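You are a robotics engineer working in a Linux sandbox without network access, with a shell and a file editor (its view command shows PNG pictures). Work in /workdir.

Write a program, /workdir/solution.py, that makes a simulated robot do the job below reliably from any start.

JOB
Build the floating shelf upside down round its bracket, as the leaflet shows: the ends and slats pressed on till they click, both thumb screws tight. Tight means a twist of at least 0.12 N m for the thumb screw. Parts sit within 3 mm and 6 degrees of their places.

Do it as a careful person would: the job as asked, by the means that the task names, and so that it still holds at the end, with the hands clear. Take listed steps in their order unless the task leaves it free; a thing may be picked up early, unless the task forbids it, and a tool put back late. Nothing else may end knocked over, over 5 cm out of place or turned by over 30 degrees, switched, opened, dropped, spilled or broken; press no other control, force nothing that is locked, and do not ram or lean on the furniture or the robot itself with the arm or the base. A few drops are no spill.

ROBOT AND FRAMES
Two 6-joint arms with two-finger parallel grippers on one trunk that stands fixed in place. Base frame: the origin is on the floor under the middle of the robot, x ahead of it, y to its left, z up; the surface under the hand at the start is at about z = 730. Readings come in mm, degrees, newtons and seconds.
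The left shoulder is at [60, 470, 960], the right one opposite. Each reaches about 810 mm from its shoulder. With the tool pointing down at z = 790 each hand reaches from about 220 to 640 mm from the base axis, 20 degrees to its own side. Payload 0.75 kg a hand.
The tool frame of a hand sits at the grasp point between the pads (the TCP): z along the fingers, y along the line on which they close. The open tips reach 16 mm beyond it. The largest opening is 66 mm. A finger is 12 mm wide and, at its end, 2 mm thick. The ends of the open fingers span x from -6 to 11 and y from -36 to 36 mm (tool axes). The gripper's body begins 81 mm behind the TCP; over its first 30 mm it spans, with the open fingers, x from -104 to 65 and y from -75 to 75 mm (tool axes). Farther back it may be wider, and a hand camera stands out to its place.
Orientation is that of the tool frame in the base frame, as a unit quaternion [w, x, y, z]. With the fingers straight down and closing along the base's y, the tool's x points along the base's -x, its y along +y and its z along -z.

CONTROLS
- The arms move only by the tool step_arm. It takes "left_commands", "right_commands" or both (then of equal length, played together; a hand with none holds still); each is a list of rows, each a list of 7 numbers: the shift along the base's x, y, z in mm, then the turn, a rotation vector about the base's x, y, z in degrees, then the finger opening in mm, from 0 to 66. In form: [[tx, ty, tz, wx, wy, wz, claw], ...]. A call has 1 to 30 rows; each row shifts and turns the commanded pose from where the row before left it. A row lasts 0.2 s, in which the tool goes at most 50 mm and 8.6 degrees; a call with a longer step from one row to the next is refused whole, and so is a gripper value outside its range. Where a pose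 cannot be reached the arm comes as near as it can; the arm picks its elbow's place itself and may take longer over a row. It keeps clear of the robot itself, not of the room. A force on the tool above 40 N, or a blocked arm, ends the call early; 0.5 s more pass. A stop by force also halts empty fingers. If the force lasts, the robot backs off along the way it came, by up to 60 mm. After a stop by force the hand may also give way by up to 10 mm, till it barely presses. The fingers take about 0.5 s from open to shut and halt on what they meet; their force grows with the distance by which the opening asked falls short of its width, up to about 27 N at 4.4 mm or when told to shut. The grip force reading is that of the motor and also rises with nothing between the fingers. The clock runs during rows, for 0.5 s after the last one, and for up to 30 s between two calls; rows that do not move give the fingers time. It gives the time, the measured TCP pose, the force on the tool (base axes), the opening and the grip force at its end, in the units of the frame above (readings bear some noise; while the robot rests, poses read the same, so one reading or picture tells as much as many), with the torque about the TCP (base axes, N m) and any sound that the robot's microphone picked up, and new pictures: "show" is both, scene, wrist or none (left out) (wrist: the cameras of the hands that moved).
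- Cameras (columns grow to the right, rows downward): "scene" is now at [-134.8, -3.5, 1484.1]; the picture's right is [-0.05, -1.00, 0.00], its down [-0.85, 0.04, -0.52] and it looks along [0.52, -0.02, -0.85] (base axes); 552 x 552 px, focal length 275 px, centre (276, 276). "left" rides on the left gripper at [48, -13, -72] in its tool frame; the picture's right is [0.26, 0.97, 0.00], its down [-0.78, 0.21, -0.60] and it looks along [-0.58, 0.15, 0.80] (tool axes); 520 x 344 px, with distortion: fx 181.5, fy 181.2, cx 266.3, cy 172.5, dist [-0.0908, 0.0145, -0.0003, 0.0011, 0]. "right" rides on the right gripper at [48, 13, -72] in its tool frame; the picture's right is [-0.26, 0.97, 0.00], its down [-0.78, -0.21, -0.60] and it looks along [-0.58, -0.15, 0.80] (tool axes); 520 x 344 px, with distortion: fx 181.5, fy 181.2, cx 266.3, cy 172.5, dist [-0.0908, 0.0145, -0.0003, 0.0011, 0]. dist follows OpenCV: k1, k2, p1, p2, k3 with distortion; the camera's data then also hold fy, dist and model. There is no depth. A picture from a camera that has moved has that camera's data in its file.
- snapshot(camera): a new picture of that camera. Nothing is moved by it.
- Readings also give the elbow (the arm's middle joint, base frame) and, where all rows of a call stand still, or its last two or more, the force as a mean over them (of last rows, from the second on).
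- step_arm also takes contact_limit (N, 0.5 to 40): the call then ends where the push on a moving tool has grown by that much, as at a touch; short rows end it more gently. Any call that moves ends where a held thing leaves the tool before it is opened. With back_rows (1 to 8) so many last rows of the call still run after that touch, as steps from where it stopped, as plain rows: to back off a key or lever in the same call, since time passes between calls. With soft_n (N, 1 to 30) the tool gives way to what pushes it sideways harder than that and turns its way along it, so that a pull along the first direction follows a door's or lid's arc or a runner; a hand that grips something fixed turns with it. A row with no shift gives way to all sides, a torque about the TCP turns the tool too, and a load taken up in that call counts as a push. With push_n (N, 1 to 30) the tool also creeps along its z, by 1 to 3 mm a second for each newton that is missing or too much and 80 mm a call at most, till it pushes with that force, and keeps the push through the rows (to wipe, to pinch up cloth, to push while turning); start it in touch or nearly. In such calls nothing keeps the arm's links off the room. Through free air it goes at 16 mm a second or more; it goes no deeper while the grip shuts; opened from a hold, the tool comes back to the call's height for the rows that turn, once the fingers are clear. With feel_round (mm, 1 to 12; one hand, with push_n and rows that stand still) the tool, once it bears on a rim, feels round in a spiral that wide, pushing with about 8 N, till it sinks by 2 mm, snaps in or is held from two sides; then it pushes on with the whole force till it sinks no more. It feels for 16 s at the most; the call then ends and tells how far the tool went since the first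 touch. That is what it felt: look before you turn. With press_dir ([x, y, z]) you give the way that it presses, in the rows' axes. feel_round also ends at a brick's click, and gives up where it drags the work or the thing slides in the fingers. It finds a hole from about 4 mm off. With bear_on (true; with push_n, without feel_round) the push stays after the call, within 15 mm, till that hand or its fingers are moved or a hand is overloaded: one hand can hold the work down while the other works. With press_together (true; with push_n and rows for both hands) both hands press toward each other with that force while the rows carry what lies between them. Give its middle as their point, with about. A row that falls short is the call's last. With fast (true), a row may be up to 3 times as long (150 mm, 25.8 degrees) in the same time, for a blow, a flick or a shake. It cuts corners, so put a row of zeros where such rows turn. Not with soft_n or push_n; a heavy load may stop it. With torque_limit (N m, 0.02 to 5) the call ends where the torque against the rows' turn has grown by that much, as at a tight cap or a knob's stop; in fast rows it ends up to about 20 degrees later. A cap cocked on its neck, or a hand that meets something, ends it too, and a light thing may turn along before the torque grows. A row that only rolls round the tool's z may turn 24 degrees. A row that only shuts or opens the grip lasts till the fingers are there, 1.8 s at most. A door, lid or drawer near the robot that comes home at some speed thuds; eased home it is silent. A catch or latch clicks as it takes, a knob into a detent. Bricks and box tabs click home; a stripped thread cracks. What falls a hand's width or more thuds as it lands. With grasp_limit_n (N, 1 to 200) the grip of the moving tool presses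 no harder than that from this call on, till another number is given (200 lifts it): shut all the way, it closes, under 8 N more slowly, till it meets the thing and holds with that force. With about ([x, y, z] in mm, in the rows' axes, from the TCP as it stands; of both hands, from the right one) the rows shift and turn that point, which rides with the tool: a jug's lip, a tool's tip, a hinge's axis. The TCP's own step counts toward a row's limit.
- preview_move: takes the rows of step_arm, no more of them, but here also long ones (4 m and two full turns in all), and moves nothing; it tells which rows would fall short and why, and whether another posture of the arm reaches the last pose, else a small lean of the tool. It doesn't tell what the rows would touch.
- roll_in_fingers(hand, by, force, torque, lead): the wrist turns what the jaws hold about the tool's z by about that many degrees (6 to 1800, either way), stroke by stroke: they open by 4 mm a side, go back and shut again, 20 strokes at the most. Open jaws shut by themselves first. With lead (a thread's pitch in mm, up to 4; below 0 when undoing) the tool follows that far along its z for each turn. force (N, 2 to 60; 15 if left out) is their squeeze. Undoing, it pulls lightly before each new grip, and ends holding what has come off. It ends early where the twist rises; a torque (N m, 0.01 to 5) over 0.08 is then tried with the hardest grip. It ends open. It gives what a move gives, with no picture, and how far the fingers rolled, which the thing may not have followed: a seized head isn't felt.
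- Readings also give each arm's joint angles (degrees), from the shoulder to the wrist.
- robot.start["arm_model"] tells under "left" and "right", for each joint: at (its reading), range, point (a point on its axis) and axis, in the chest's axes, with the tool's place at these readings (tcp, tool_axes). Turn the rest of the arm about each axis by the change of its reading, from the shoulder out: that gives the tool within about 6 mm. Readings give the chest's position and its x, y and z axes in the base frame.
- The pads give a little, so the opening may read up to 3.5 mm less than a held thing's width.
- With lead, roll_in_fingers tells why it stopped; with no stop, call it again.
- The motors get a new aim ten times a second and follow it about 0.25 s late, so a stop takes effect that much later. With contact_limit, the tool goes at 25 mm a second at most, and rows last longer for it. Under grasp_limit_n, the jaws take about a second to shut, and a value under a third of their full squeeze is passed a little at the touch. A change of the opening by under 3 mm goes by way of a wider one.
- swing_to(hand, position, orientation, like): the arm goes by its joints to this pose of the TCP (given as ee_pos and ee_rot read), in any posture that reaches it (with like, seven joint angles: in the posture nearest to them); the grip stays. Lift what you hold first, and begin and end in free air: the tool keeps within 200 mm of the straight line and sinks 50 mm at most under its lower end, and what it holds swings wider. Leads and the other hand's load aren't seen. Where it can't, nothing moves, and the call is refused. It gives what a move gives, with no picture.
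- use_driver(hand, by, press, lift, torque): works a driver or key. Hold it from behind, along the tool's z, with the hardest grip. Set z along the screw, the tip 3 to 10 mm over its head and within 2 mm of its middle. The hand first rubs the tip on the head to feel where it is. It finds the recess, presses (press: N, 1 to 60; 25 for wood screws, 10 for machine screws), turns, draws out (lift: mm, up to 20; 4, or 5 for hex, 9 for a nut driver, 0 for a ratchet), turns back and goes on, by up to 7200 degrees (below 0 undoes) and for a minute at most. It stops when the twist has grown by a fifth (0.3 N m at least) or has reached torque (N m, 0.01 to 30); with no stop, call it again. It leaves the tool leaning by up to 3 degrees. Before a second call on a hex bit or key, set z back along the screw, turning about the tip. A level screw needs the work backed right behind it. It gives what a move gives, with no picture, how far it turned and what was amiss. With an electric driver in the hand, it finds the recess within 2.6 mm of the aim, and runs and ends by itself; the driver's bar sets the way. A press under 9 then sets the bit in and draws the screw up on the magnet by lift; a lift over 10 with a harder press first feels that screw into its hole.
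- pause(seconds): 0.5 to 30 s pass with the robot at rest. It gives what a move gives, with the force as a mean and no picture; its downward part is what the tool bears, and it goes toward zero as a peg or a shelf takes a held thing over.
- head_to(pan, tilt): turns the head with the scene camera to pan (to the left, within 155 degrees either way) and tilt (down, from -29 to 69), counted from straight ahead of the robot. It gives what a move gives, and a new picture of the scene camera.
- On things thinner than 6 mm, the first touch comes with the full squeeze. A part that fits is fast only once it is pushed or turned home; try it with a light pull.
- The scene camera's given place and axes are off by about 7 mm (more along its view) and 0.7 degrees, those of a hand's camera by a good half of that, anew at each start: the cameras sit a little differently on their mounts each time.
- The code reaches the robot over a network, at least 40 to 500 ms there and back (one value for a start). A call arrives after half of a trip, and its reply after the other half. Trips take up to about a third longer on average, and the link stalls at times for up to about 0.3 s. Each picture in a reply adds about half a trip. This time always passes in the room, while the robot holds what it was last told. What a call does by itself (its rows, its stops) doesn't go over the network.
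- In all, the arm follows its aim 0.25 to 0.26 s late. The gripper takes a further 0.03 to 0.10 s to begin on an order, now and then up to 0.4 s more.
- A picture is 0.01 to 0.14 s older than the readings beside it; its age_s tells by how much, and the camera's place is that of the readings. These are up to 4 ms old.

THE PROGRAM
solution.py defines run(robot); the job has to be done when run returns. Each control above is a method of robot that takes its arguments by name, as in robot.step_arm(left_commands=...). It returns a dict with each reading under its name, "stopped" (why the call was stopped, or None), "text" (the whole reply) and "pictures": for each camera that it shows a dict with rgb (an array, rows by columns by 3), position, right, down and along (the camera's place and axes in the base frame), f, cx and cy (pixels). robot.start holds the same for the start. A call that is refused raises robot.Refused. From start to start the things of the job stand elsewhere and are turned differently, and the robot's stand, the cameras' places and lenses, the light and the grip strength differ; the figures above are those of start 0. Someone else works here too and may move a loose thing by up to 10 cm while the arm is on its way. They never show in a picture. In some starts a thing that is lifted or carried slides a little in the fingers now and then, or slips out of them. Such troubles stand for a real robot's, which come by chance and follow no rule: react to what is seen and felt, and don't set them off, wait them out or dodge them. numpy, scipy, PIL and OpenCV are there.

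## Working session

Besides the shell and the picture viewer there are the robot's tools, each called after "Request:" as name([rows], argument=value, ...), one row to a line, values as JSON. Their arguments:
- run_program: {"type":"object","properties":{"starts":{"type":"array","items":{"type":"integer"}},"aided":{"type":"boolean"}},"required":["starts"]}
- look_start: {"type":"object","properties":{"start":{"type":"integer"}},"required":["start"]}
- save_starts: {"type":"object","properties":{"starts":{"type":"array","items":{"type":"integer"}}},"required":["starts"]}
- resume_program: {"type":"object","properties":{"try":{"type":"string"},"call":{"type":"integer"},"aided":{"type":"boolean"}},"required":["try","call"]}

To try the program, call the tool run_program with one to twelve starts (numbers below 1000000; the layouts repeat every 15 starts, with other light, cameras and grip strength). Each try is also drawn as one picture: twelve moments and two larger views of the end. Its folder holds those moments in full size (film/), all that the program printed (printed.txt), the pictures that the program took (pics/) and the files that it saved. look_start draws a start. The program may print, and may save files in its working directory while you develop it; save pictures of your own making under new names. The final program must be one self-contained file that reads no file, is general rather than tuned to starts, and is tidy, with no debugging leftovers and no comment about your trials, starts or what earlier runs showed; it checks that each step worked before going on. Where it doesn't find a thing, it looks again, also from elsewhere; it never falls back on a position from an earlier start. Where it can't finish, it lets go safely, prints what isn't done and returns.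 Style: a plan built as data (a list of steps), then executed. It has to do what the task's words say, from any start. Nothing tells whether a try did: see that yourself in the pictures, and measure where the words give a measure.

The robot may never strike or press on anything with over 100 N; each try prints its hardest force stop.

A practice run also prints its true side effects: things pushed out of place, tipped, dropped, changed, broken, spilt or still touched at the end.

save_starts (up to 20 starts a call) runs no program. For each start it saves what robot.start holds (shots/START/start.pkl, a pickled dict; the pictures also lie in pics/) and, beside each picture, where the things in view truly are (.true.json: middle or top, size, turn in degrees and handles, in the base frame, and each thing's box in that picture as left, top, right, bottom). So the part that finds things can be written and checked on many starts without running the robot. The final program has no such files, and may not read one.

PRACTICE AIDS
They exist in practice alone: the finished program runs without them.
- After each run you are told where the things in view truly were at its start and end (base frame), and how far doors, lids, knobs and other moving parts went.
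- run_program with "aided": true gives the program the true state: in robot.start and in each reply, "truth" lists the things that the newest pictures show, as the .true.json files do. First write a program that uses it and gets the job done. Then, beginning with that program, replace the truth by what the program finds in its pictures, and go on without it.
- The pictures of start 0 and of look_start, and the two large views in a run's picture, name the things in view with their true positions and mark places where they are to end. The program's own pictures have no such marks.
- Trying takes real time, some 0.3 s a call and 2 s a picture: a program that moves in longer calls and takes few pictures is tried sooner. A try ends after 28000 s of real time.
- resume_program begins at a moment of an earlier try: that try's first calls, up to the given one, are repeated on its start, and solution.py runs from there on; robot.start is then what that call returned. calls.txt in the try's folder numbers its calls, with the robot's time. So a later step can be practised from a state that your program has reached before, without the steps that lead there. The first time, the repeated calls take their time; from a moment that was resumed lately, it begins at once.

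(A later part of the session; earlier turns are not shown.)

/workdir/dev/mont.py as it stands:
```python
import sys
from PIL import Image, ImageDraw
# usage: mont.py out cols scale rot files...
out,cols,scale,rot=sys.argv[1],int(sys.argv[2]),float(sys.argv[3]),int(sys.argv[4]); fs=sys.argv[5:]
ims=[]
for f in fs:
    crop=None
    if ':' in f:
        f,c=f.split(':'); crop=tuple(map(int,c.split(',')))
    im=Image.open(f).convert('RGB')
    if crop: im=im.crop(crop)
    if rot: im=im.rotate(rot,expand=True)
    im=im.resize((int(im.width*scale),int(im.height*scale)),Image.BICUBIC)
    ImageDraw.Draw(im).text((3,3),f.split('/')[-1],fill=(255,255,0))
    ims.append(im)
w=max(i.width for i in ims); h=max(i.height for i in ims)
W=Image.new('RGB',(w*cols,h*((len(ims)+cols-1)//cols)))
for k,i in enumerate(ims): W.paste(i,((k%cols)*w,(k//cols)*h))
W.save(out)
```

```bash
cd /workdir; cat src/i1_finding.py
```

```text
# ---------------------------------------------------------------- finding things anywhere on the bench

BINS, NEAREST_X, OTHER_KIT_Y = 12, 212.0, -462.0
SCREW_LEANS = [UPRIGHT, HEADLONG] + [turn(Z, way) @ turn(Y, lean) for lean in (20, 42, 66, 94, 120)
                                     for way in range(0, 360, 45)]
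SURVEYED = (-250, 260, -440, 470, 0, 0)
# From above, the panel looks much the same both ways round. Its open side faces the robot.
PANEL_HEADINGS = range(-60, 61, 2)
DIRECTIONS = np.float32(IN_THE_AIR[:300, :3, 2])
KNOB, BRASS = np.array([0, 0, 25.5]), np.float32([-0.8, 1.8, -1])
PALE = (0.85, 9)
SHADES = {RIB: PALE, SPAR: PALE, END: (0, 0.65), SLAT: (0, 0.8), DRILLED: (0, 0.8)}


def resting(shape, face, level=0.0):
    """The pose of a shape that rests on a face, with its middle over the origin."""
    points = carry(face, shape.corners)
    low, high = points.min(0), points.max(0)
    return shift(*-(low + high)[:2] / 2, level - low[2]) @ face


def upright_enough(shape, places):
    """The bracket is not taken to lie on its back."""
    return tilt(places) < (105 if shape is BRACKET else 181)


def evenly(owners, count):
    """Picks some of the points on a shape's edges, a long edge counting for little more than a short one."""
    worth = np.cumsum(1 / (1 + np.bincount(owners)[owners] * EDGE_STEP / (2 * EDGE_WORTH)))
    return np.searchsorted(worth, (np.arange(count) + 0.5) * worth[-1] / count)


@functools.cache
def probes(shape):
    """Points on a shape's edges, the steps along those edges, and which are seen from each direction."""
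    chosen = evenly(shape.owners, 80)
    seen = [~shape.hides(3000 * way, shape.points[chosen]) for way in DIRECTIONS]
    return np.float32(shape.points[chosen]), np.float32(shape.steps[chosen]), np.array(seen)


def top_marks(shape, place, count=56):
    """Points on a shape's upper level edges, and the headings of those edges."""
    points, steps = carry(place, shape.points), shape.steps @ place[:3, :3].T
    eye = carry(inverse(place), place[:3, 3] + (1, 2, 5000))
    keep = (abs(steps[:, 2]) < 0.3) & ~shape.hides(eye, carry(inverse(place), points + Z), 0.5)
    chosen = np.flatnonzero(keep)[evenly(shape.owners[keep], count)]
    return points[chosen], np.degrees(np.arctan2(steps[chosen, 1], steps[chosen, 0]))


def stray_edges(view):
    """Which pixels are free of the fingers, and the edges in them that no known body accounts for."""
    free = np.ones(view.rgb.shape[:2], np.uint8)
    for finger in view.fingers:
        for hull in FINGER.hulls:
            outline_pixels = cv2.convexHull(view.pixels(carry(finger.pose, hull)).clip(-2000, 2000).astype(np.int32))
            cv2.fillConvexPoly(free, outline_pixels, 0)
    free = cv2.erode(free, np.ones((7, 7), np.uint8))
    along_x, along_y, scale = view.slopes
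    slopes = np.stack([along_x, along_y], -1) * scale[..., None, None]
    edges = cv2.Canny(*np.int16(1000 * np.moveaxis(slopes, -1, 0)), 12, 24, L2gradient=True) * free
    for marks in gather([view], None, 1, 3):
        for pixel in marks.pixels.round().astype(int):
            cv2.circle(edges, tuple(pixel), 2, 0, -1)
    rows, columns = np.nonzero(edges)
    slopes, pixels = slopes[rows, columns], np.c_[columns, rows]
    normals = unit(slopes[np.arange(len(slopes)), norm(slopes).argmax(1)])
    contrast = (slopes ** 2).sum((1, 2))
    return free, view.rays(pixels), view.rays(pixels + normals[:, ::-1] * (-1, 1)), contrast / (contrast + 0.045 ** 2)


def edge_cells(here, near, strength, size):
    """A grid that holds, for each heading, the edges that run from some places toward places near them."""
    cells, found = here.round().astype(int), np.zeros((*size, BINS), np.float32)
    inside = ((cells >= 0) & (cells < size)).all(1)
    headings = np.arctan2(*(near - here).T[::-1])[inside] / np.pi * BINS
    for rounded in (np.floor, np.ceil):
        np.maximum.at(found, (*cells[inside].T, rounded(headings).astype(int) % BINS), strength[inside])
    return cv2.dilate(found, np.ones((3, 3), np.uint8))


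def against_clutter(cells):
    """By how many percent the edges of a grid stand out from those round them, with the heading first."""
    percent = 100 * cv2.GaussianBlur(cells, (0, 0), 0.7) - 70 * cv2.blur(cells, (15, 15))
    return np.ascontiguousarray(np.moveaxis(percent.round(), 2, 0), np.int8)


class Traces:
    """The stray edges of a view, on a picture without distortion."""

    SIZE, LENS = np.array([700, 460]), np.array([[180, 0, 350], [0, 180, 230], [0, 0, 1.0]])

    def __init__(self, view, rays, beside, strength):
        self.eye, self.lens = view.pose[:3, 3], self.LENS @ view.pose[:3, :3].T
        here, near = ((r @ self.lens.T)[:, :2] / (r @ self.lens[2])[:, None] for r in (rays, beside))
        self.field = against_clutter(edge_cells(here, near, strength, self.SIZE))
        self.field[:, [0, -1]] = self.field[:, :, [0, -1]] = 0
        canvas = np.zeros(self.SIZE[::-1], np.uint8)
        canvas[tuple(here[strength > 0.15].round().clip(0, self.SIZE - 1).astype(int).T[::-1])] = 1
        ends = cv2.HoughLinesP(canvas, 1, np.radians(0.5), 15, minLineLength=20, maxLineGap=5)
        ends = np.zeros((0, 2, 2)) if ends is None else ends.reshape(-1, 2, 2)
        self.segments = np.dstack([ends, np.ones((len(ends), 2))]) @ np.linalg.inv(self.lens).T

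    def score(self, points, steps):
        """How strongly an edge runs along each step, at each point."""
        (x, y, z), (dx, dy, dz) = (np.moveaxis(np.float32(a) @ np.float32(self.lens.T), -1, 0)
                                   for a in (points - np.float32(self.eye), steps))
        x, y = x / np.maximum(z, 1), y / np.maximum(z, 1)
        ways = (np.arctan2(dy - y * dz, dx - x * dz) * (BINS / np.pi) + (BINS + 0.5)).astype(np.int32) % BINS
        x, y = ((a + 0.5).clip(0, size - 1).astype(np.int32) for a, size in zip((x, y), self.SIZE))
        return self.field[ways, x, y] * np.float32(0.01)


class Chart:
    """What some views show, laid out on level planes over an area (x0, x1, y0, y1)."""

    def __init__(self, views, area, step):
        self.views, self.step, self.layers = views, step, {}
        self.grid = np.stack(np.meshgrid(np.arange(*area[:2], step), np.arange(*area[2:], step), indexing="ij"), -1)
        self.edges = [stray_edges(view) for view in views]

    def lay_out(self, view, image, z):
        points = carry(inverse(view.pose), np.dstack([self.grid, np.full(self.grid.shape[:2], z)]))
        pixels = np.where(points[..., 2:] > 0.3 * norm(points)[..., None], view.project(points), -9)
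        return cv2.remap(image.astype(np.float32), pixels.astype(np.float32), None, cv2.INTER_LINEAR)

    def worth(self, z):
        """How much each view counts at each place: nothing behind the fingers, and little far away."""
        result = [self.lay_out(view, free, z) / (1 + (norm(self.grid - view.pose[:2, 3]) / (view.pose[2, 3] - z)) ** 4)
                  for view, (free, *_) in zip(self.views, self.edges)]
        return result / (sum(result) + 0.3 * np.max(result, 0) + 0.05)

    def weights(self):
        return self.worth(BOARD_Z + 20)

    def layer(self, z):
        """For each heading, how well the views agree that an edge runs at this height."""
        z = 3 * round(z / 3)
        if z not in self.layers:
            total = np.zeros((*self.grid.shape[:2], BINS), np.float32)
            for view, weight, (_, rays, beside, strength) in zip(self.views, self.weights, self.edges):
                eye = view.pose[:3, 3]
                here, near = [eye[:2] + r[:, :2] * (z - eye[2]) / np.minimum(r[:, 2:], -0.01) for r in (rays, beside)]
                here, near = (here - self.grid[0, 0]) / self.step, (near - self.grid[0, 0]) / self.step
                total += edge_cells(here, near, strength, total.shape[:2]) * weight[..., None]
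            self.layers[z] = against_clutter(total)
        return self.layers[z]

    def peaks(self, scores, count):
        tops = (scores == cv2.dilate(scores, np.ones((7, 7), np.uint8))) & (scores > 0)
        return [tuple(cell) for cell in np.argwhere(tops)[np.argsort(-scores[tops])[:count]]]

    def matches(self, shape, place, angles, allowed, count):
        """The best scores and poses for a shape that is turned about the vertical and shifted."""
        points, headings = top_marks(shape, place)
        layers, size = [self.layer(z) for z in points[:, 2]], np.array(allowed.shape)
        best, turned = np.zeros(size, np.int16), np.zeros(size)
        first, last = np.argwhere(allowed).min(0), np.argwhere(allowed).max(0) + 1
        for angle in angles:
            total = np.zeros(size, np.int16)
            offsets = (carry(turn(Z, angle), points)[:, :2] / self.step).round().astype(int)
            lows, highs = np.maximum(-offsets, first).tolist(), np.minimum(size - offsets, last).tolist()
            ways = ((headings + angle) / 180 * BINS).round().astype(int) % BINS
            for layer, way, (i, j), (a, b), (c, d) in zip(layers, ways, offsets.tolist(), lows, highs):
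                if c > a and d > b:
                    total[a:c, b:d] += layer[way, a + i:c + i, b + j:d + j]
            turned[total > best] = angle
            np.maximum(best, total, out=best)
        best = np.float32(best * allowed / (100 * len(points)))
        return [(best[cell], shift(*self.grid[cell]) @ turn(Z, turned[cell]) @ place)
                for cell in self.peaks(best, count)]

    def traces(self):
        return [Traces(view, *edges[1:]) for view, edges in zip(self.views, self.edges)]

    def traces_near(self, point):
        return sorted(self.traces, key=lambda traces: norm(traces.eye - point))[:4]

    def lines(self):
        """The ends of the straight stray edges on which the views agree best, at any slope."""
        heights, shares, found = np.arange(TABLE_Z + 3, TABLE_Z + 110, 3), np.linspace(0, 1, 12)[:, None], []
        for own in self.traces:
            for rays in own.segments[(own.segments[..., 2] < -0.2 * norm(own.segments)).all(1)]:
                first, last = (own.eye + ray * ((heights - own.eye[2]) / ray[2])[:, None] for ray in rays)
                spans, middle = (last - first[:, None]).reshape(-1, 1, 3), (first[8] + last[8]) / 2
                if (middle[:2] > self.grid[0, 0]).all() and (middle[:2] < self.grid[-1, -1]).all():
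                    points = np.repeat(first, len(last), 0)[:, None] + spans * shares
                    others = [other for other in self.traces_near(middle) if other is not own]
                    scores = sum(other.score(points, spans).mean(1) for other in others)
                    scores *= abs(unit(spans[:, 0])[:, 2]) < 0.8
                    best = scores.argmax()
                    found.append((scores[best] * min(norm(spans[best, 0]), 90) ** 0.5, points[best, [0, -1]]))
        lines = []
        for _, ends in sorted(found, key=lambda line: -line[0]):
            if len(lines) < 80 and all(norm(np.cross(ends - a, unit(b - a))).max() > 4 for a, b in lines):
                lines.append(ends)
        return lines

    def rate(self, shape, places):
        """How well the stray edges bear out a shape in each of a stack of poses."""
        (points, steps, seen), axes = probes(shape), np.float32(places).transpose(0, 2, 1)
        points, steps, scores = points @ axes[:, :3, :3] + axes[:, None, 3, :3], steps @ axes[:, :3, :3], []
        for traces in self.traces_near(points[0].mean(0)):
            ways = np.einsum("nij,nj->ni", axes[:, :3, :3], np.float32(traces.eye) - axes[:, 3, :3])
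            shown = seen[(ways @ DIRECTIONS.T).argmax(1)]
            scores.append((traces.score(points, steps) * shown).sum(1) / (shown.sum(1) + 4))
        return (np.mean(scores, 0) - 0.3 * np.std(scores, 0)) * (points[..., 2].min(1) > TABLE_Z - 4)

    def tumbled(self, shape, lines, count):
        """The best scores and poses, at any tilt, for a shape that has a long edge along one of some lines."""
        random, found, axis = np.random.default_rng(0), [], np.eye(3)[np.argmax(shape.high - shape.low)]
        lengths = norm(shape.edges[:, 1] - shape.edges[:, 0])[shape.owners]
        spots = shape.points[(lengths > 30) & (abs(shape.steps @ axis) > 1)]
        jolts = np.r_[np.where(axis, 4, 1.2), np.where(axis, 3, 200 / np.ptp(shape.corners @ axis))]
        for first, last in lines:
            senses = [Rotation.align_vectors(way, axis)[0] for way in (last - first, first - last)]
            rolls = Rotation.from_rotvec(np.outer(random.uniform(0, 2 * np.pi, 10000), axis))
            turns = Rotation.concatenate(senses)[np.arange(len(rolls)) % 2] * rolls
            places = poses(turns, (first + last) / 2 - turns.apply(random.choice(spots, len(turns))))
            for size in (1.5, 1.5, 1, 1, 0.5):
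                places = places[np.argsort(-self.rate(shape, places) * upright_enough(shape, places))[:30]]
                steps = random.normal(size=(900, 6)) * jolts * size
                steps = poses(Rotation.from_rotvec(steps[:, 3:], True), steps[:, :3])
                places = np.r_[places, np.repeat(places, 30, 0) @ steps]
            found.append((self.rate(shape, places[:1])[0], places[0]))
        return sorted(found, key=lambda match: -match[0])[:count]

    def brass(self, count):
        """The best scores and places for a brass knob."""
        heights, found = np.arange(TABLE_Z + 6, TABLE_Z + 92, 6), []
        tints = [np.log(cv2.GaussianBlur(view.rgb.astype(np.float32), (0, 0), 1) + 8) @ BRASS for view in self.views]
        for z in heights:
            total = 0
            for view, tint, weight in zip(self.views, tints, self.worth(z)):
                tint = cv2.GaussianBlur(self.lay_out(view, tint, z), (0, 0), 4 / self.step)
                spots = cv2.morphologyEx(tint, cv2.MORPH_TOPHAT, np.ones((int(34 / self.step) | 1,) * 2, np.uint8))
                round_it = np.zeros((int(44 / self.step) | 1,) * 2, np.uint8)
                cv2.circle(round_it, (len(round_it) // 2,) * 2, len(round_it) // 2, 1)
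                total = total + weight * np.minimum(spots, tint - cv2.dilate(tint, round_it)).clip(0, 0.3)
            found.append(total)
        best, level = np.max(found, 0).astype(np.float32), np.argmax(found, 0)
        best[level == len(heights) - 1] = 0
        return [(best[cell], np.r_[self.grid[cell], heights[level[cell]]]) for cell in self.peaks(best, count)]


def floor_under(bench, spots):
    """The height of the table, the board or the panel under each of some spots."""
    result = np.full(spots.shape[:-1], TABLE_Z)
    for body, top in ((bench.board, 0), (bench.panel, 10)):
        local = carry(inverse(body.pose), np.concatenate([spots, result[..., None]], -1))
        result[(abs(local[..., :2]) < body.shape.high[:2]).all(-1) & body.found] = BOARD_Z + top
    return result


def overlap(part, others):
    """The share of a part's outline that lies well inside other things. A screw may stand in a hole."""
    points = carry(part.pose, part.shape.points[part.shape.points[:, 2] > (20 if part.shape is SCREW else -1)])
    inside = [clearance(other, points) < -2.5 for other in others]
    near = [other.shape not in (BOARD, PANEL, BRACKET) and norm(other.middle - part.middle) < 12 for other in others]
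    return max(np.any([points[:, 2] < TABLE_Z - 4, *inside], 0).mean(), any(near))


def nearest_views(views, part, count=5):
    points = carry(part.pose, part.shape.points[::9]) * (1, 1, 0) + (part.middle[2] + 22) * Z
    seeing = [view for view in views if view.sees(points, border=12).mean() > 0.3]
    return sorted(seeing, key=lambda view: norm(view.pose[:3, 3] - part.middle))[:count]


def try_out(views, part, spread):
    """Fits a part that the views do not yet hold, and tells how well they bear it out."""
    views = [copy.copy(view) for view in views]
    for view in views:
        view.bodies = [*view.bodies, part]
    Fit(views, [part], {part.link: part.level_spread(*spread)}).seek(rounds=4, tries=400).refine()
    share, count = agreement(views, part)
    return share * count / (count + 8)


def wrong_shade(views, part):
    """By how much a part is too light or too dark for its kind. A slat is pale underneath."""
    top = max((carry(part.pose, hull) for hull in part.shape.hulls), key=lambda hull: np.ptp(hull, axis=0).max())
    points, misses = (top + 2 * top.mean(0)) / 3, []
    for view in views:
        columns, rows = view.pixels(points).round().clip(0, view.size - 1).astype(int).T
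        ratio = np.median(view.rgb[rows, columns].mean(1)) / np.percentile(view.rgb.mean(2), 70)
        underside = part.shape in SLATS and carry(inverse(part.pose), view.pose[:3, 3])[2] < 3
        misses.append(abs(ratio - np.clip(ratio, *PALE if underside else SHADES.get(part.shape, (0, 9)))))
    return np.median(misses)


def assembly(bench):
    """The shape of the panel with all that is seated on it."""
    placed = [(PANEL, np.eye(4))] + [(part.shape, part.link.value) for part in bench.kit if part.seat is not None]
    return Shape(lines=[edge for shape, place in placed for edge in carry(place, shape.edges)],
                 hulls=[carry(place, hull) for shape, place in placed for hull in shape.hulls])


def may_have_tumbled(bench, part):
    """Whether a part was lost, or was sought in vain before."""
    return part is not bench.panel and (part.seen_before or bench.searches > 0)


def resting_guesses(bench, chart, kind):
    """Fitted poses in which a missing part may rest on a face, as parts, each with its score."""
    shape = assembly(bench) if kind is bench.panel else kind.shape
    count, floor, matches = len(bench.missing(kind.name)), floor_under(bench, chart.grid), []
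    for face, level in RESTS[kind.shape]:
        allowed = (abs(floor - level) < (13 if level > BOARD_Z + 10 else 1)) & (chart.grid[..., 0] > NEAREST_X)
        if allowed.any() and (face is not HEADLONG or may_have_tumbled(bench, kind)):
            angles = range(0, 360 if face is FLAT or shape is BRACKET else 180, 2 if np.ptp(shape.corners) > 200 else 4)
            angles = PANEL_HEADINGS if kind is bench.panel else angles
            matches += chart.matches(shape, resting(shape, face, level), angles, allowed, count + 2)
    matches.sort(key=lambda match: -match[0])
    last_seen = [(0.3, part.pose) for part in bench.missing(kind.name) if part.seen_before]
    for match, place in matches[:2 * count + 2] + last_seen:
        part = Part(kind.name, shape, place)
        if views := nearest_views(chart.views, part):
            at_rest, place, height = try_out(views, part, (2, 2)), part.pose, part.middle[2]
            free = try_out(views, part, (1, 1, 2.5, 3))
            if kind is bench.panel or free < at_rest + 0.1 or abs(part.middle[2] - height) < 2.5:
                part.put(place)
            score = (at_rest + free) / 2 + match - 0.4 - wrong_shade(views, part)
            NOTE('rest', kind.name, match, at_rest, free, score, part.middle, tilt(part.pose))
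            yield score, part


def tumbled_guesses(bench, chart, kind):
    """Fitted poses at any tilt for a missing part, also with its outline the other way up."""
    shape, middle = kind.shape, (kind.shape.low + kind.shape.high) / 2
    lines = [ends for ends in chart.lines
             if (abs(carry(inverse(bench.board.pose), ends.mean(0)) + 25 * X) < (210, 430, 99)).all()]
    for _, place in chart.tumbled(shape, lines[:20], len(bench.missing(kind.name)) + 2):
        for face in (UPRIGHT, HEADLONG):
            part = Part(kind.name, shape, place @ shift(*middle) @ face @ shift(*-middle))
            if upright_enough(shape, part.pose) and (views := nearest_views(chart.views, part)):
                try_out(views, part, (3, 1.5, 3, 2))
                score = try_out(views, part, (1, 1, 1, 1)) + 0.5 * chart.rate(shape, part.pose[None])[0] - 0.22
                NOTE('tumb', kind.name, _, score, part.middle, tilt(part.pose))
                on_edge = shape in SLATS and 30 < tilt(part.pose) < 150
                yield score - wrong_shade(views, part) - 0.04 * (tilt(part.pose) > 120) - 0.1 * on_edge, part


def guesses(bench, chart, kind):
    """Where a missing part may be."""
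    found = list(resting_guesses(bench, chart, kind))
    if may_have_tumbled(bench, kind):
        found += tumbled_guesses(bench, chart, kind)
    return [(score + 0.1 * (kind.shape is DRILLED), part) for score, part in found]


def enough(bench):
    """The score at which a part counts as found. It is lower after searches in vain."""
    return max(0.5 - 0.04 * bench.searches, 0.38)


def chart_of(bench, views, area):
    """A chart of what the views show besides the things that are known."""
    for view in views:
        view.bodies = [body for body in bench.bodies if not isinstance(body.on, Arm)] + view.fingers
    return Chart(views, area, 2.5)


def find_parts(bench, views, area):
    """Takes up the missing parts that the views show well, and gives names and places that are in doubt."""
    doubts = []
    for shapes in ((PANEL,), (BRACKET, DRILLED, SLAT, SPAR), (END, RIB)):
        kinds = {part.name: part for part in bench.missing() if part.shape in shapes}
        chart = chart_of(bench, views, area.clip(*surveyed_area(bench).reshape(2, 2).T.repeat(2, 1))) if kinds else None
        found = [guess for kind in kinds.values() for guess in guesses(bench, chart, kind)]
        for score, guess in sorted(found, key=lambda guess: -guess[0]):
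            if bench.missing(guess.name) and overlap(guess, bench.bodies) < 0.1:
                if score > enough(bench) - 0.17 * (guess.name == "panel"):
                    bench.missing(guess.name)[0].put(guess.pose)
                    say('found', guess.name, score, guess.middle, tilt(guess.pose))
                elif score > 0.25:
                    doubts.append((guess.name, guess.middle))
    if bench.missing("thumb screw"):
        doubts += [("thumb screw", knob) for knob in knobs(bench, chart_of(bench, views, area))[:6]]
    return doubts


def knobs(bench, chart):
    """The places of brass things that are neither a known screw nor a bush, the likeliest first."""
    known = [carry(part.pose, KNOB) for part in bench.parts if part.shape is SCREW]
    if bench.drilled in bench.parts and not bench.drilled.fast:
        known += [carry(bench.drilled.pose, (x, 0, 6)) for x in ARMS]
    return [knob for tint, knob in chart.brass(12) if carry(inverse(bench.board.pose), knob)[1] > OTHER_KIT_Y
            and tint > 0.05 and all(norm((knob - place)[:2]) > 16 for place in known)]


def misplaced(bench, screw):
    """How much speaks against a pose of a screw.

    Its shank goes only into a bush or the block. Unless it stands on end, it rests on its knob and its tip,
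    and seldom has its shank in the air.
    """
    shank, points = carry(screw.pose, np.outer(range(5, 20), Z)), carry(screw.pose, SCREW.corners)
    depths = [clearance(body, shank) for body in bench.bodies if body is not bench.block]
    pierces = np.min([shank[:, 2] - TABLE_Z, *depths]) < -1.5 and not hole_near(bench, shank[0])
    gaps = np.min([points[:, 2] - TABLE_Z, *(clearance(body, points) for body in bench.bodies)], 0)
    knob, tip = np.clip([gaps[norm(SCREW.corners[:, :2]) > 5].min(), gaps[SCREW.corners[:, 2] < 1].min()], 2, 6) - 2
    lean, sunk = tilt(screw.pose), max(TABLE_Z - 1 - points[:, 2].min(), 0)
    adrift = (knob + tip * (lean < 80) + 2.5 * (105 < lean < 165)) * (8 < lean < 172)
    return overlap(screw, bench.bodies) + 0.25 * pierces + 0.025 * adrift + 0.03 * sunk


def screw_guesses(bench, views, knob):
    """Fitted poses for a screw with its knob at a place, as parts, each with its score.

    It is likeliest to stand in a hole, and else to stand upright. A bush is of brass too, but lies lower.
    """
    trials = [Part("thumb screw", SCREW, shift(*knob) @ lean @ shift(*-KNOB)) for lean in [UPRIGHT, *SCREW_LEANS]]
    upright, hole = trials.pop(0), hole_near(bench, knob)
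    if hole:
        sunk = Part("thumb screw", SCREW)
        sunk.put(standing_in(hole), hole.base)
        yield try_out(views, sunk, (1.5, 0, 2.5 if hole.base is bench.panel else 1)) + 0.1, sunk
        if hole.base is bench.panel and knob[2] < standing_in(hole)[2, 3] + hole.depth + 6:
            return
    yield try_out(views, upright, (2.5, 0, 6)) + 0.05 - misplaced(bench, upright), upright
    trials = [trial for trial in trials if carry(trial.pose, SCREW.corners)[:, 2].min() > TABLE_Z - 8]
    trials.sort(key=lambda trial: -try_out(views, trial, (2, 8, 5, 8)) + misplaced(bench, trial))
    for trial in trials[:6]:
        yield try_out(views, trial, (1, 4, 1.5, 4)) - misplaced(bench, trial), trial


def surveyed_area(bench):
    points = carry(bench.board.pose, corners(SURVEYED))
    return np.c_[points.min(0), points.max(0)][:2].ravel()


def around(point, reach):
    return np.add.outer(point[:2], (-reach, reach)).ravel()
```

```bash
cd /workdir; cat src/c_parts.py src/i2_looking.py src/m_plan.py
```

```text
# ---------------------------------------------------------------- the parts
# Each part's origin is the middle of its foot, with x along its length and z up. The panel,
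# the bracket and the board have y along their length and x away from the robot.

TABLE_Z, BOARD_Z = 730.0, 739.0
BLOCK_DEPTH, THREAD_START, THREAD_END = 20.0, 14.0, 20.0
GROOVES, DOWELS, ARMS = (-60, 0, 60), (-163, 163), (-110, 110)

RAILS = [(-82, -72, -130, 130, 0, 8.5), (-115, -105, -388, -198, 0, 12), (105, 115, -388, -198, 0, 12)]
STOCK = [(128, 160, 265, 385, 0, 24)] + [(-170, 170, y - 27.5, y + 27.5, 12, 18) for y in (-248, -338)]
BOARD, STOCKED = (Shape([(-175, 175, -400, 400, -9, 0), *RAILS, *stock]) for stock in ([], STOCK))
BLOCK_PLACE, BLOCK_HOLES = shift(144, 325), [(0, y, 24) for y in (-30, 30)]
BLOCK = Shape([(-16, 16, -60, 60, 0, 24)], holes=[(*at, 3.5) for at in BLOCK_HOLES])
PANEL = Shape([(-60, 60, -170, 170, 0, 10), (52, 60, -170, 170, 10, 48)],
              [(-52.4, 44.4, y - 6.35, y + 6.35, 5, 11) for y in GROOVES],
              pins=[(x, y, 3, 10, 16) for x in (-39, 31) for y in DOWELS])
RIB = Shape([(-48, 48, -6, 6, 0, 37)], [(-6.5, 6.5, -7, 7, 21, 38)])
SPAR = Shape([(-150, 150, -6, 6, 0, 32)], [(x - 6.6, x + 6.6, -7, 7, -1, 17.7) for x in GROOVES]
             + [(x - 8.4, x + 8.4, -7, 7, 8.2, 25) for x in ARMS])
END = Shape([(-55.6, 55.6, -7, 7, 0, 32)], pins=[(x, 0, 3, 32, 36.5) for x in (-28, 28)])
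BRACKET_HOLES = [(-22.7, y, 23.5) for y in ARMS]
BRACKET = Shape([(-50, -46, -152, 152, 0, 31)] + [(-46, 50, y - 7.5, y + 7.5, 8.5, 23.5) for y in ARMS],
                holes=[(*at, 4.0) for at in BRACKET_HOLES])
SLAT = Shape([(-170, 170, -27.5, 27.5, 0, 6)], holes=[(x, 0, 6, 3.3) for x in DOWELS])
DRILLED = Shape([(-170, 170, -27.5, 27.5, 0, 6)],
                holes=[(x, 0, 6, 3.3) for x in DOWELS] + [(x, 0, 6, r) for x in ARMS for r in (3, 6.5)])
SLATS = (SLAT, DRILLED)
SCREW = Shape(pins=[(0, 0, 2.5, 0, 20), (0, 0, 11.2, 20, 31)])
KIT = [("panel", PANEL, 1), ("rib", RIB, 3), ("spar", SPAR, 1), ("end", END, 2), ("bracket", BRACKET, 1),
       ("plain slat", SLAT, 1), ("drilled slat", DRILLED, 1), ("thumb screw", SCREW, 2)]

# How each part may rest, and on what heights.
UPRIGHT, FLAT, HEADLONG = np.eye(4), turn(X, 90), turn(X, 180)
RESTS = {
    PANEL: [(UPRIGHT, BOARD_Z)],
    SCREW: [(UPRIGHT, BOARD_Z)],
    BRACKET: [(UPRIGHT, BOARD_Z), (turn(Y, 4.9), BOARD_Z), (turn(Y, 4.9), TABLE_Z)],
    **{shape: list(itertools.product((UPRIGHT, HEADLONG), (BOARD_Z + 12, BOARD_Z))) for shape in SLATS},
    **{shape: list(itertools.product((UPRIGHT, FLAT), (BOARD_Z, TABLE_Z, BOARD_Z + 10))) for shape in (SPAR, END, RIB)},
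}

# A finger's own axes are the tool's x, the tool's z, and outward from its pad.
FINGER = Shape(
    lines=[((-1.25, 16.35, 0), (-23.57, -45.66, 6.22)), ((-1.25, 16.0, 0.07), (8.3, 16.38, 0)),
           ((8.38, 16.64, 1.87), (17.84, -29.73, 22.06))],
    hulls=[[(-1.2, 16, 0.1), (8.2, 16, 0.1), (-1.2, 16, 1.8), (8.2, 16, 1.8), (-26, -53, 7), (-26, -53, 16),
            (15, -38, 5.5), (20, -42, 26), (-12, -57, 27), (15, -57, 7)],
           np.r_[ring(21, -50, 7, 7.5, 8), ring(21, -50, 26, 7.5, 8)], corners((-16, 19.5, -82, -56, 7, 27))])


def finger_pose(side, opening):
    return pose(np.array([[1, 0, 0], [0, 0, side], [0, 1, 0]]), (0, side * opening / 2, 0))
# ---------------------------------------------------------------- where to look from

STATIONS = [*itertools.product((-170, 160), (-300, -90, 140, 340), [20]),
            *((-10, y, 20) for y in range(-390, 420, 200))]


def look_from(bench, arm, point, dislike, distance=200.0, slope=50.0, ahead=48.0):
    """Takes a hand to where its camera sees a point, and tells whether the arm reaches any such place.

    Dislike gives a cost for each level direction of view. The line of sight falls at about that slope,
    and lies that many degrees ahead of the fingers. It is longer than that distance only if it must be.
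    """
    azimuths, slopes, longer = np.array(list(itertools.product(range(0, 360, 15), range(40, 100, 10), (0, 50)))).T
    tools = np.array([turn(Z, a) @ turn(Y, s + ahead - 90) @ DOWN for a, s in zip(azimuths, slopes)])
    sights = arm.mount.value[:3, 3] + np.outer(distance + longer, rotation_of(-ahead * Y) @ Z)
    tools[:, :3, 3] = point - np.einsum("nij,nj->ni", tools[:, :3, :3], sights)
    directions = np.c_[np.cos(np.radians(azimuths)), np.sin(np.radians(azimuths)), 0 * azimuths]
    costs = (0.3 * strain(arm, tools) + dislike(directions) + ((slopes - slope) / 25) ** 2 + longer / 8
             + np.nan_to_num(norm(arm.joints_for(tools) - arm.joints)) / 200)
    for k in np.argsort(costs)[:np.isfinite(costs).sum()]:
        points = carry(tools[k], OPEN_HAND)
        if room(bench, points) > 20 and points[:, 2].min() > BOARD_Z + 55:
            park(bench, arm.other)
            arm.opening = FULL_OPENING
            travel(bench, arm, tools[k], 15)
            return True
    return False


def not_along(direction):
    """Dislikes looking along a direction."""
    return lambda directions: 4 * (directions @ direction) ** 2


def toward(direction):
    """Likes looking in a direction."""
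    return lambda directions: -3 * directions @ direction


def arm_near(bench, point):
    return bench.left if point[1] > 0 else bench.right


def find_board(bench):
    """Finds the board and the panel with the head's camera, which is turned elsewhere if it fails."""
    board, panel = bench.board, bench.panel
    board.found = False
    for arm in bench.arms:
        park(bench, arm)
        arm.pin_command()
    if panel.found or bench.surveys:
        bench.left.call("head_to", pan=bench.random.uniform(-20, 20), tilt=bench.random.uniform(50, 65))
    picture = bench.robot.snapshot(camera="scene")["pictures"]["scene"]
    view = View(picture, [Link(camera_reading(picture))], [])
    chart = Chart([view], (150, 900, -800, 800), 4)
    anywhere = np.ones(chart.grid.shape[:2], bool)
    panel.put(chart.matches(PANEL, shift(z=BOARD_Z), range(0, 360, 2), anywhere, 1)[0][1])
    under = (abs(chart.grid - panel.pose[:2, 3]) < (150, 250)).all(-1)
    board.put(chart.matches(STOCKED, shift(z=BOARD_Z), range(-25, 26), under, 1)[0][1])
    view.bodies = [Body(STOCKED, board.chain), panel]
    Fit([view], None, {body.link: (4, 4, 0, 0, 0, 1) for body in (board, panel)}).seek().refine()
    say('scene', board.pose[:3, 3], heading(board.pose), panel.pose[:3, 3], agreement([view], panel))
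    if agreement([view], panel)[0] < 0.5:
        raise Trouble("the head's camera does not show the panel")


def calibrate(bench, arm):
    """Has a hand find its camera's place, and then its own from three pictures of the panel."""
    side, shots, board, panel = SIDES[arm.hand], [], bench.board, bench.panel
    for way, aside in ((-side * Y, 60), (unit(X - side * Y), 130), (X, 60)):
        point = carry(panel.pose, (-40, aside * side, 0)) + bench.random.uniform(-15, 15, 3)
        if look_from(bench, arm, point, toward(way), 250, 60, 30):
            if not shots:
                bench.calibrate_camera(arm)
            shots.append((arm.joints, arm.link, bench.view(arm)))
    before = board.link.value, panel.link.value
    for order in itertools.permutations(shots):
        arm.forget()
        board.link.value, panel.link.value = before
        for arm.joints, arm.link, view in order:
            arm.link.value = arm.true_pose(arm.joints)
            bench.look(arm, {board: board.level_spread(3, 0.7)}, view)
        arm.read(arm.reply)
        if min((agreement([view], panel)[0] for *_, view in shots), default=0) > 0.55:
            return
    raise Trouble(f"the {arm.hand} hand's pictures do not fit the panel")


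def get_bearings(bench):
    """Finds the board and the panel, and how wrong each arm's readings are."""
    find_board(bench)
    for arm in bench.arms:
        calibrate(bench, arm)
    bench.block.put(bench.board.pose @ BLOCK_PLACE)
    bench.surveys += 1


def overview(bench):
    """Pictures from above the whole board, never twice from the same places."""
    views, stations = [], carry(bench.board.pose, STATIONS + bench.random.uniform(-20, 20, np.shape(STATIONS)))
    for arm in sorted(bench.arms, key=lambda arm: abs(arm.pose[1, 3])):
        points = [point for point in stations if arm_near(bench, point) is arm]
        while points:
            point = points.pop(np.argmin(norm(points - arm.pose[:3, 3])))
            if look_from(bench, arm, point, not_along(Y), 260, 75, 15):
                views.append(bench.look(arm))
    bench.block.put(bench.board.pose @ BLOCK_PLACE)
    Fit(views, [bench.block], {bench.block.link: bench.block.level_spread(3, 1)}).seek().refine()
    say('block', gap(bench.board.pose @ BLOCK_PLACE, bench.block.pose), agreement(views, bench.block))
    return views


def close_ups(bench, point, distance, arm=None):
    """Pictures of a point from three sides."""
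    arm, ways = arm or arm_near(bench, point), ring(0, 0, 0, 1, 3) @ rotation_of(Z * bench.random.uniform(0, 120))
    return [bench.look(arm) for way in ways if look_from(bench, arm, point, toward(way), distance, 55, 27)]


def locate(bench, part, spread):
    """Fits a part that is roughly known to pictures from three sides."""
    views = close_ups(bench, part.middle, 220)
    Fit(views, [part], {part.link: part.level_spread(*spread)}).seek().refine()
    say('located', part.name, gap(part.seat, part.link.value), agreement(views, part), tru(bench.left, part.name, 'panel'))


def confirm_panel(bench, arm=None):
    """Looks the panel over after a knock. A push along its length hardly shows, so such pushes are tried out."""
    panel, shape, bench.knocked = bench.panel, assembly(bench), False
    bench.bracket.fast &= bench.drilled.fast
    views = close_ups(bench, panel.middle, 260, arm)
    for view in views:
        view.bodies = [body for body in view.bodies if panel.link not in body.chain]
    trials = [Part(panel.name, shape, panel.pose @ shift(y=y)) for y in range(-120, 121, 20)]
    scores = [try_out(views, trial, (6, 2)) - norm((trial.pose - panel.pose)[:3, 3]) / 1500
              for trial in trials if views]
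    say('confirm', np.round(scores, 2))
    if max(scores, default=1) < 0.35:
        panel.lose()
        raise Trouble("the panel is not where it was")
    if scores:
        panel.put(trials[np.argmax(scores)].pose)


def find_screw(bench, views, knob):
    """Takes up a screw whose knob some close views show. While its lean is in doubt, more views are taken."""
    for distance in (140, 160, None):
        found = list(screw_guesses(bench, views, knob))
        score, guess = max(found, key=lambda guess: guess[0])
        rivals = [rival for rival, other in found if other.pose[:3, 2] @ guess.pose[:3, 2] < 0.94]
        say('screw', knob, [(round(float(score), 2), int(tilt(trial.pose)), trial.on and trial.on.name) for score, trial in found])
        if distance is None or not 0.38 < score < max([0.52, *rivals]) + 0.08:
            break
        knob = carry(guess.pose, KNOB)
        views = views + close_ups(bench, knob, distance)
    if score > max(enough(bench), 0.45):
        bench.missing("thumb screw")[0].put(guess.pose, guess.on)


def search(bench, views, area):
    """Takes up the missing parts that some views show, after a closer look where they leave a doubt."""
    for name, point in find_parts(bench, views, area) if views else ():
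        if bench.missing(name) and all(norm(part.middle - point) > 20 for part in bench.loose(name)):
            views = close_ups(bench, point, 180 if name == "thumb screw" else 230)
            if views and name == "thumb screw":
                for knob in knobs(bench, chart_of(bench, views, around(point, 60)))[:1]:
                    find_screw(bench, views, knob)
            elif views:
                find_parts(bench, views, around(point, 220))


def find_missing(bench):
    """Looks for each missing part round the place where it was last seen, and then all over the bench."""
    for part in bench.missing():
        if not part.found and part.seen_before:
            point = np.r_[part.middle[:2], BOARD_Z + 15]
            search(bench, close_ups(bench, point, 270), around(point, 260))
    if bench.missing():
        search(bench, overview(bench), surveyed_area(bench))
    bench.searches = bench.searches + 1 if bench.missing() else 0
    if bench.missing():
        raise Trouble("not found: " + ", ".join(part.name for part in bench.missing()))
# ---------------------------------------------------------------- the plan

PANEL_X, TRIES = 16.0, 8
PRESSES = {END: [((0, 0, 32), 0)]}
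PRESSES.update({shape: [((x, 0, 6), rub) for rub in (0, 3, 5) for x in (150, -150)] for shape in SLATS})


def reach_cost(bench, place):
    """How hard the work is for the arms with the panel in a pose."""
    total, bush_costs = 0, []
    for step in PLAN:
        if step.act is fit:
            part = next(part for part in bench.kit if part.name == step.name)
            costs = np.array([Stop(bench, part, place @ seat, True).costs for seat in alike(part.shape, step.seat)])
            costs += [grasp.cost for grasp in GRASPS[part.shape]]
            if step.how is seat_slat:
                costs += Stop(bench, part, part.pose).costs
            total += min(costs.min(), 40)
            bush_costs += [costs.min((0, 2)).sum()] * (part.shape is SCREW)
    return total + min(bush_costs) + winding_cost(bench, place) + min(winding_cost(bench, place @ shift(12)), 6)


def winding_cost(bench, place):
    """The strain of holding the tool straight over each thumb screw, with the panel in a pose."""
    tools = [np.array(alike(SCREW, place @ bush @ shift(z=20) @ DOWN)) for bush in BUSHES.values()]
    return sum(min(strain(arm, each).min() for arm in bench.arms) for each in tools)


def lane_to(bench, target, part):
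    """What must be free of a part for the panel to slide to a pose, and for the hands to work there."""
    margin = {END: 16, SCREW: 16, RIB: 4, SPAR: 4}.get(part.shape, 1)
    return [Body(PANEL.surround(margin), [Link(between(bench.panel.pose, target, share))]) for share in (0.1, 0.5, 1)]


def panel_target(bench):
    """Where on the board the panel is best reached, with the fewest things in its way."""
    options = [bench.board.pose @ shift(PANEL_X, y) for y in range(-30, 61, 5)]
    costs = [reach_cost(bench, place) + 1.5 * sum(in_zone(part, lane_to(bench, place, part)) for part in bench.loose())
             for place in options]
    say('targets', np.round(costs, 1))
    return options[np.argmin(costs)]


def perched(bench):
    """The thumb screws that hang on the edge of their block, from where they may fall and roll out of reach."""
    necks = {part: carry(inverse(bench.block.pose) @ part.pose, [18 * Z]) for part in bench.loose("thumb screw")}
    return [part for part, neck in necks.items()
            if tilt(part.pose) < 30 and BLOCK.clearance(neck)[0] < 9 and norm((neck - BLOCK_HOLES)[:, :2]).min() > 6]


def secure_screw(bench, _):
    if not (leg := way_out(bench, perched(bench)[0], [])):
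        raise Trouble("there is no other place for the thumb screw")
    move(bench, leg)


def screws_are_safe(bench, step):
    return bench.tries[step.what] > 1 or not perched(bench)


def panel_is_sure(bench, _):
    return not (bench.knocked and bench.panel.found)


def panel_is_near(bench, step):
    if bench.target is None:
        return False
    begun = any(part.seat is not None for part in bench.kit)
    miss = gap(bench.target, bench.panel.pose)
    covered = any(part.shape in SLATS and part.seat is not None for part in bench.kit)
    near = norm(miss[:2]) < 9 + 9 * begun and abs(miss[5]) < 4 + 4 * begun
    if covered or (begun and bench.tries[step.what] > 2):
        return True
    return near and winding_cost(bench, bench.panel.pose) < np.inf


def bring_panel(bench, _):
    """Clears the panel's way and slides it. What could not be cleared is pushed along, and sought anew."""
    if bench.target is None:
        bench.target = panel_target(bench)
    lanes = {part: lane_to(bench, bench.target, part) for part in bench.loose()}
    for part, lane in lanes.items():
        clear(bench, lane, [part])
    drag(bench, bench.target)
    for part, lane in lanes.items():
        if in_zone(part, lane):
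            part.lose()


def lies_in(bench, part, seat):
    """Whether a part lies in a seat, or a slat or the bracket near enough to be slid there."""
    if part.shape is BRACKET:
        misses = carry(inverse(bench.panel.pose @ seat) @ part.pose, TIPS) - TIPS
        return ((misses > (MOUTH + 3, -8, -8)) & (misses < 8)).all()
    misses = carry(part.pose, part.shape.corners) - carry(seat_for(bench, part, seat), part.shape.corners)
    slack = 7 if part.shape in SLATS else 2.5
    return not part.misfit and norm(misses[:, :2]).max() < slack and abs(misses[:, 2]).max() < slack + 1


def settle(bench, part, seat):
    """Takes a part to be in a seat. One that has yet to click or to be lined up stays as it was seen."""
    unsure = part.shape in (*PRESSES, BRACKET) and not part.fast
    part.put(part.pose if unsure else seat_for(bench, part, seat), bench.panel)
    part.seat = seat


def fit(bench, step):
    """Brings a part to its seat and seats it, unless it lies there already. What has clicked stays."""
    part = next((part for part in bench.loose(step.name) if lies_in(bench, part, step.seat)), None)
    if part is None:
        job = Seating(bench, *fetch(bench, step.name, step.seat, step.lift))
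        part = job.part
        try:
            step.how(job)
        finally:
            if job.clicked and part.shape in PRESSES:
                part.fast = True
                settle(bench, part, step.seat)
                if job.arm.held:
                    let_go(bench, job.arm, bench.panel)
    settle(bench, part, step.seat)


def press_home(bench, step):
    """Presses on a part till it clicks, or is found to have clicked before."""
    part = bench.part_in(step.seat)
    clicked = any(press(bench, part, *way) for way in PRESSES[part.shape])
    part.fast = clicked or bench.clicks > len(bench.clicked)
    if not part.fast:
        locate(bench, part, (6, 1.5, 3, 2))
        part.seat, part.misfit = None, True
        raise Trouble(f"the {part.name} did not click")
    settle(bench, part, step.seat)


def line_up(bench, _):
    bench.bracket.fast = lined_up(bench)
    if not bench.bracket.fast:
        slide_again(bench)


def needs_no_lining_up(bench, step):
    return bench.bracket.fast or bench.tries[step.what] > 3 or bench.drilled.on is bench.panel


def push_bracket(bench, _):
    """Under its slat the bracket is hardly seen, so one that may have been pushed out is pushed back."""
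    for y in ARMS:
        push_flush(bench, y)
    bench.bracket.fast = True


def needs_no_push(bench, step):
    return bench.bracket.fast or bench.tries[step.what] > 1


def is_fitted(bench, step):
    return bench.part_in(step.seat) is not None


def is_fast(bench, step):
    return is_fitted(bench, step) and bench.part_in(step.seat).fast


Step = collections.namedtuple("Step", "what act done name seat how lift", defaults=(None, None, None, 0.0))
ACROSS = turn(Z, 90)
END_SEATS = {"right": shift(-4, DOWELS[0], 10), "left": shift(-4, DOWELS[1], 10)}
SLAT_SEATS = {"plain slat": shift(24, 0, 42) @ ACROSS, "drilled slat": shift(-32, 0, 42) @ ACROSS}
BRACKET_SEAT = shift(-9, 0, 10.3)
BUSHES = {"right": shift(-32, ARMS[0], 48), "left": shift(-32, ARMS[1], 48)}
PLAN = [
    Step("find the board and the panel", lambda bench, _: get_bearings(bench), lambda bench, _: bench.block.found),
    Step("make sure of the panel's place", lambda bench, _: confirm_panel(bench), panel_is_sure),
    Step("find the parts", lambda bench, _: find_missing(bench), lambda bench, _: not bench.missing()),
    Step("stand the thumb screws safely", secure_screw, screws_are_safe),
    Step("slide the panel within reach of both hands", bring_panel, panel_is_near),
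    *[Step(f"set the {side} rib in its groove", fit, is_fitted, "rib", shift(-4, y, 5), seat_rib)
      for side, y in zip(("right", "middle", "left"), GROOVES)],
    Step("set the spar across the ribs", fit, is_fitted, "spar", shift(-4, 0, 10) @ ACROSS, seat_spar),
    *[step for side, seat in END_SEATS.items() for step in (
        Step(f"set the {side} end on its dowels", fit, is_fitted, "end", seat, seat_end),
        Step(f"press the {side} end till it clicks", press_home, is_fast, "end", seat))],
    Step("slide the bracket through the spar", fit, is_fitted, "bracket", BRACKET_SEAT, seat_bracket),
    Step("line the bracket up", line_up, needs_no_lining_up, "bracket", BRACKET_SEAT),
    *[step for name, seat in SLAT_SEATS.items() for step in (
        Step(f"set the {name} on its dowels", fit, is_fitted, name, seat, seat_slat, 7.0),
        Step(f"press the {name} till it clicks", press_home, is_fast, name, seat))],
    Step("push the bracket flush", push_bracket, needs_no_push),
    *[step for side, seat in BUSHES.items() for step in (
        Step(f"put the {side} thumb screw in", fit, is_fitted, "thumb screw", seat, seat_screw, -THREAD_START),
        Step(f"tighten the {side} thumb screw", tighten, is_fast, "thumb screw", seat))],
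]


def free_hand(bench, arm):
    """Gets a hand empty and clear after some trouble. A part that it still holds is put back."""
    part = arm.held
    arm.send([], rest=3)
    if part and not holds(arm, part.grasp.width):
        arm.held = None
        part.lose()
    if arm.held and part is not bench.panel and part.refuge is not None:
        refuge, part.refuge = part.refuge, None
        if arm.pose[2, 3] < BOARD_Z + 100:
            lift(bench, arm)
        put_down(bench, arm, refuge)
    elif arm.pose[2, 3] < BOARD_Z + 90 or arm.held:
        let_go(bench, arm)


def recover(bench):
    """Frees the hands. One that has come up to the other's part draws back first."""
    for arm in sorted(bench.arms, key=lambda arm: arm.held is not None):
        for _ in range(3):
            try:
                if not arm.held and norm((arm.pose - arm.other.pose)[:3, 3]) < 2 * STAND_OFF:
                    arm.grip(arm.width + 16)
                    arm.glide(arm.pose @ shift(z=-STAND_OFF / 2), 8)
                    park(bench, arm)
                free_hand(bench, arm)
                arm.opening = FULL_OPENING
                park(bench, arm)
                arm.pin_command()
                break
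            except Exception as trouble:
                print("While freeing a hand:", trouble)
                say('TROUBLE2', trouble, '' if isinstance(trouble, Trouble) else traceback.format_exc())


def next_step(bench):
    """The first step that is not done. If the work gets nowhere, the bench is surveyed afresh, once."""
    if max(bench.tries.values(), default=0) > 4 and bench.surveys == 1 and all(part.seat is None for part in bench.kit):
        say('AFRESH')
        bench.forget()
    for part in bench.unsteady():
        if part.absences > 1:
            say('ABSENT', part.name)
            part.lose()
            bench.knocked = True
    return next((step for step in PLAN if not step.done(bench, step)), None)


def run(robot):
    bench = Bench(robot)
    for _ in range(4 * len(PLAN)):
        step, tries, bench.leg = next_step(bench), bench.tries, None
        if step is None or tries[step.what] == TRIES:
            break
        say('STEP', step.what)
        try:
            step.act(bench, step)
            tries[step.what] = 0 if step.done(bench, step) else tries[step.what] + 1
        except Exception as trouble:
            print(f"Could not {step.what}: {trouble}")
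            say('TROUBLE', step.what, trouble, '' if isinstance(trouble, Trouble) else traceback.format_exc())
            tries[step.what] += 1
            bench.failed_legs += [bench.leg] if bench.leg else []
            bench.knocked |= bench.leg is not None or step.seat is not None
            recover(bench)
    for arm in bench.arms:
        try:
            park(bench, arm)
        except Trouble as trouble:
            print("While clearing the hands:", trouble)
    undone = [step.what for step in PLAN if not step.done(bench, step)]
    print("Not done: " + "; ".join(undone) if undone else "The shelf is built, and both thumb screws are tight.")
```

```bash
cd /workdir; cat dev/st.py; cat dev/w.sh dev/v.sh; cat dev/q.py; grep -n -i "slip\|left the tool\|not found\|missed" runs/049_start307/dev.txt | cut -c1-200 | head -30
```

```text
__name__='x'
exec(open('/workdir/dev/dry.py').read())
def state(run,s,n):
    "the bench as the program knew it after look n"
    d=f'/workdir/runs/{run:03d}_start{s}'; b=fake(s%15); seen=set()
    D=pickle.load(open(f'{d}/v{n:03d}.pkl','rb'))
    for k in range(n,0,-1):
        e=pickle.load(open(f'{d}/v{k:03d}.pkl','rb'))
        if e['hand'] not in seen: seen.add(e['hand']); a=getattr(b,e['hand']); a.errors=e['errors']; a.mount.value=e['mount']
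        if len(seen)==2: break
    for p in b.kit: p.found=False
    b.board.put(D['board']); b.block.put(D.get('block',D['board']@BLOCK_PLACE))
    for nm,P,on in D['parts']:
        p=b.missing(nm)[0]; p.put(P,b.panel if on=='panel' else None)
        if on=='panel':
            st=[t for t in PLAN if t.name==nm and norm((t.seat-p.link.value)[:2,3])<8]
            if st: p.seat=st[0].seat; p.fast=True
    b.target=b.panel.pose
    return b
def why(b,p,top=14):
    s=Stop(b,p,p.pose); G=GRASPS[p.shape]; rows=[]
    print(p.name,'board',carry(inverse(b.board.pose),p.middle).round(),'trunk',carry(inverse(b.trunk),p.middle).round(),round(heading(p.pose)),round(tilt(p.pose)),'down:',(tilt(s.tools)>127).sum(),'reach',np.isfinite(s.costs).sum(1))
    for k in np.nonzero(np.isfinite(s.costs).any(0))[0]:
        t=s.tools[k]; o,r=opening_for(b,t,G[k].width,p,p); pts=carry(t,hand_points(o))
        cl={q.name:q.shape.clearance(carry(inverse(q.pose),pts)).min() for q in b.bodies if q is not p}; cl['table']=pts[:,2].min()-TABLE_Z
        w=min(cl,key=cl.get); rows.append((min(r,off_trunk(b,t)),k,(G[k].pose@PINCH)[:3,3].round(),t[:3,2].round(2),t[:3,0].round(1),s.costs[:,k].round(1),round(r,1),w,round(off_trunk(b,t),1)))
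    for r in sorted(rows,key=lambda r:-r[0])[:top]: print(' ',*r[1:])
def views_of(run,s,ns,b):
    out=[]
    for n in ns:
        e=pickle.load(open(f'/workdir/runs/{run:03d}_start{s}/v{n:03d}.pkl','rb')); t=Link(e['tool'])
        pic=dict(rgb=e['rgb'],f=e['focal'][0],fy=e['focal'][1],cx=e['centre'][0]+.5,cy=e['centre'][1]+.5,dist=e['dist'])
        v=View(pic,[t,Link(e['mount'])],b.bodies,[Body(FINGER,[t,Link(finger_pose(sd,e['width']))],1.0) for sd in (-1,1)]); out.append(v)
    return out
#!/bin/bash
# w.sh RUN START t0 t1 [width]
awk -F'[][ ]' -v a=$3 -v b=$4 '/^\[/{on=($2>=a && $2<=b)} on' /workdir/runs/$(printf %03d $1)_start$2/dev.txt | sed 's/np.float64//g; s/-0\. /0 /g; s/\. / /g; s/\.\]/]/g; s/ c[0-9]*\]/]/; s/\(0\.[0-9][0-9]\)[0-9]*/\1/g' | cut -c1-${5:-200}
#!/bin/bash
# v.sh RUN START cols scale n... : marked views -> pics/a.png
d=/workdir/runs/$(printf %03d $1)_start$2; c=$3; s=$4; shift 4
python /workdir/dev/mont.py /workdir/pics/a.png $c $s 0 $(for n in "$@"; do printf "$d/v%03d.jpg " $n; done)
import pickle,sys,numpy as np
# q.py RUN START n... : truth in views
d=f'/workdir/runs/{int(sys.argv[1]):03d}_start{sys.argv[2]}'
key=[a for a in sys.argv[3:] if not a.isdigit()]
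for n in [a for a in sys.argv[3:] if a.isdigit()]:
    v=pickle.load(open(f'{d}/v{int(n):03d}.pkl','rb'))
    print(n,' '.join('%s(%d,%d,%d)y%dt%d'%(x['name'].split()[-1][:4],*x['centre'],x['yaw'],x['tilt']) for x in v['truth'] or [] if any(k in x['name'] for k in key)))
302:[923 c516]  >> step_arm stopped in row 17 (right hand): the held thing left the tool; the commanded pose is now the measured one
303:[923 c516] TROUBLE set the plain slat on its dowels the right arm was stopped: stopped in row 17 (right hand): the held thing left the tool; the commanded pose is now the measured one 
327:[1011 c562] TROUBLE find the parts not found: plain slat 
361:[1201 c635] TROUBLE find the parts not found: plain slat 
380:[1275 c673] TROUBLE find the parts not found: plain slat 
399:[1354 c712] TROUBLE find the parts not found: plain slat 
418:[1446 c745] TROUBLE set the plain slat on its dowels the fingers missed the plain slat 
442:[1530 c790] TROUBLE find the parts not found: plain slat 
461:[1606 c828] TROUBLE find the parts not found: plain slat 
480:[1684 c866] TROUBLE find the parts not found: plain slat 
502:[1783 c910] TROUBLE find the parts not found: plain slat 
521:[1858 c948] TROUBLE find the parts not found: plain slat 
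540:[1932 c986] TROUBLE find the parts not found: plain slat 
559:[2003 c1024] TROUBLE find the parts not found: plain slat 
581:[2099 c1070] TROUBLE find the parts not found: plain slat 
```

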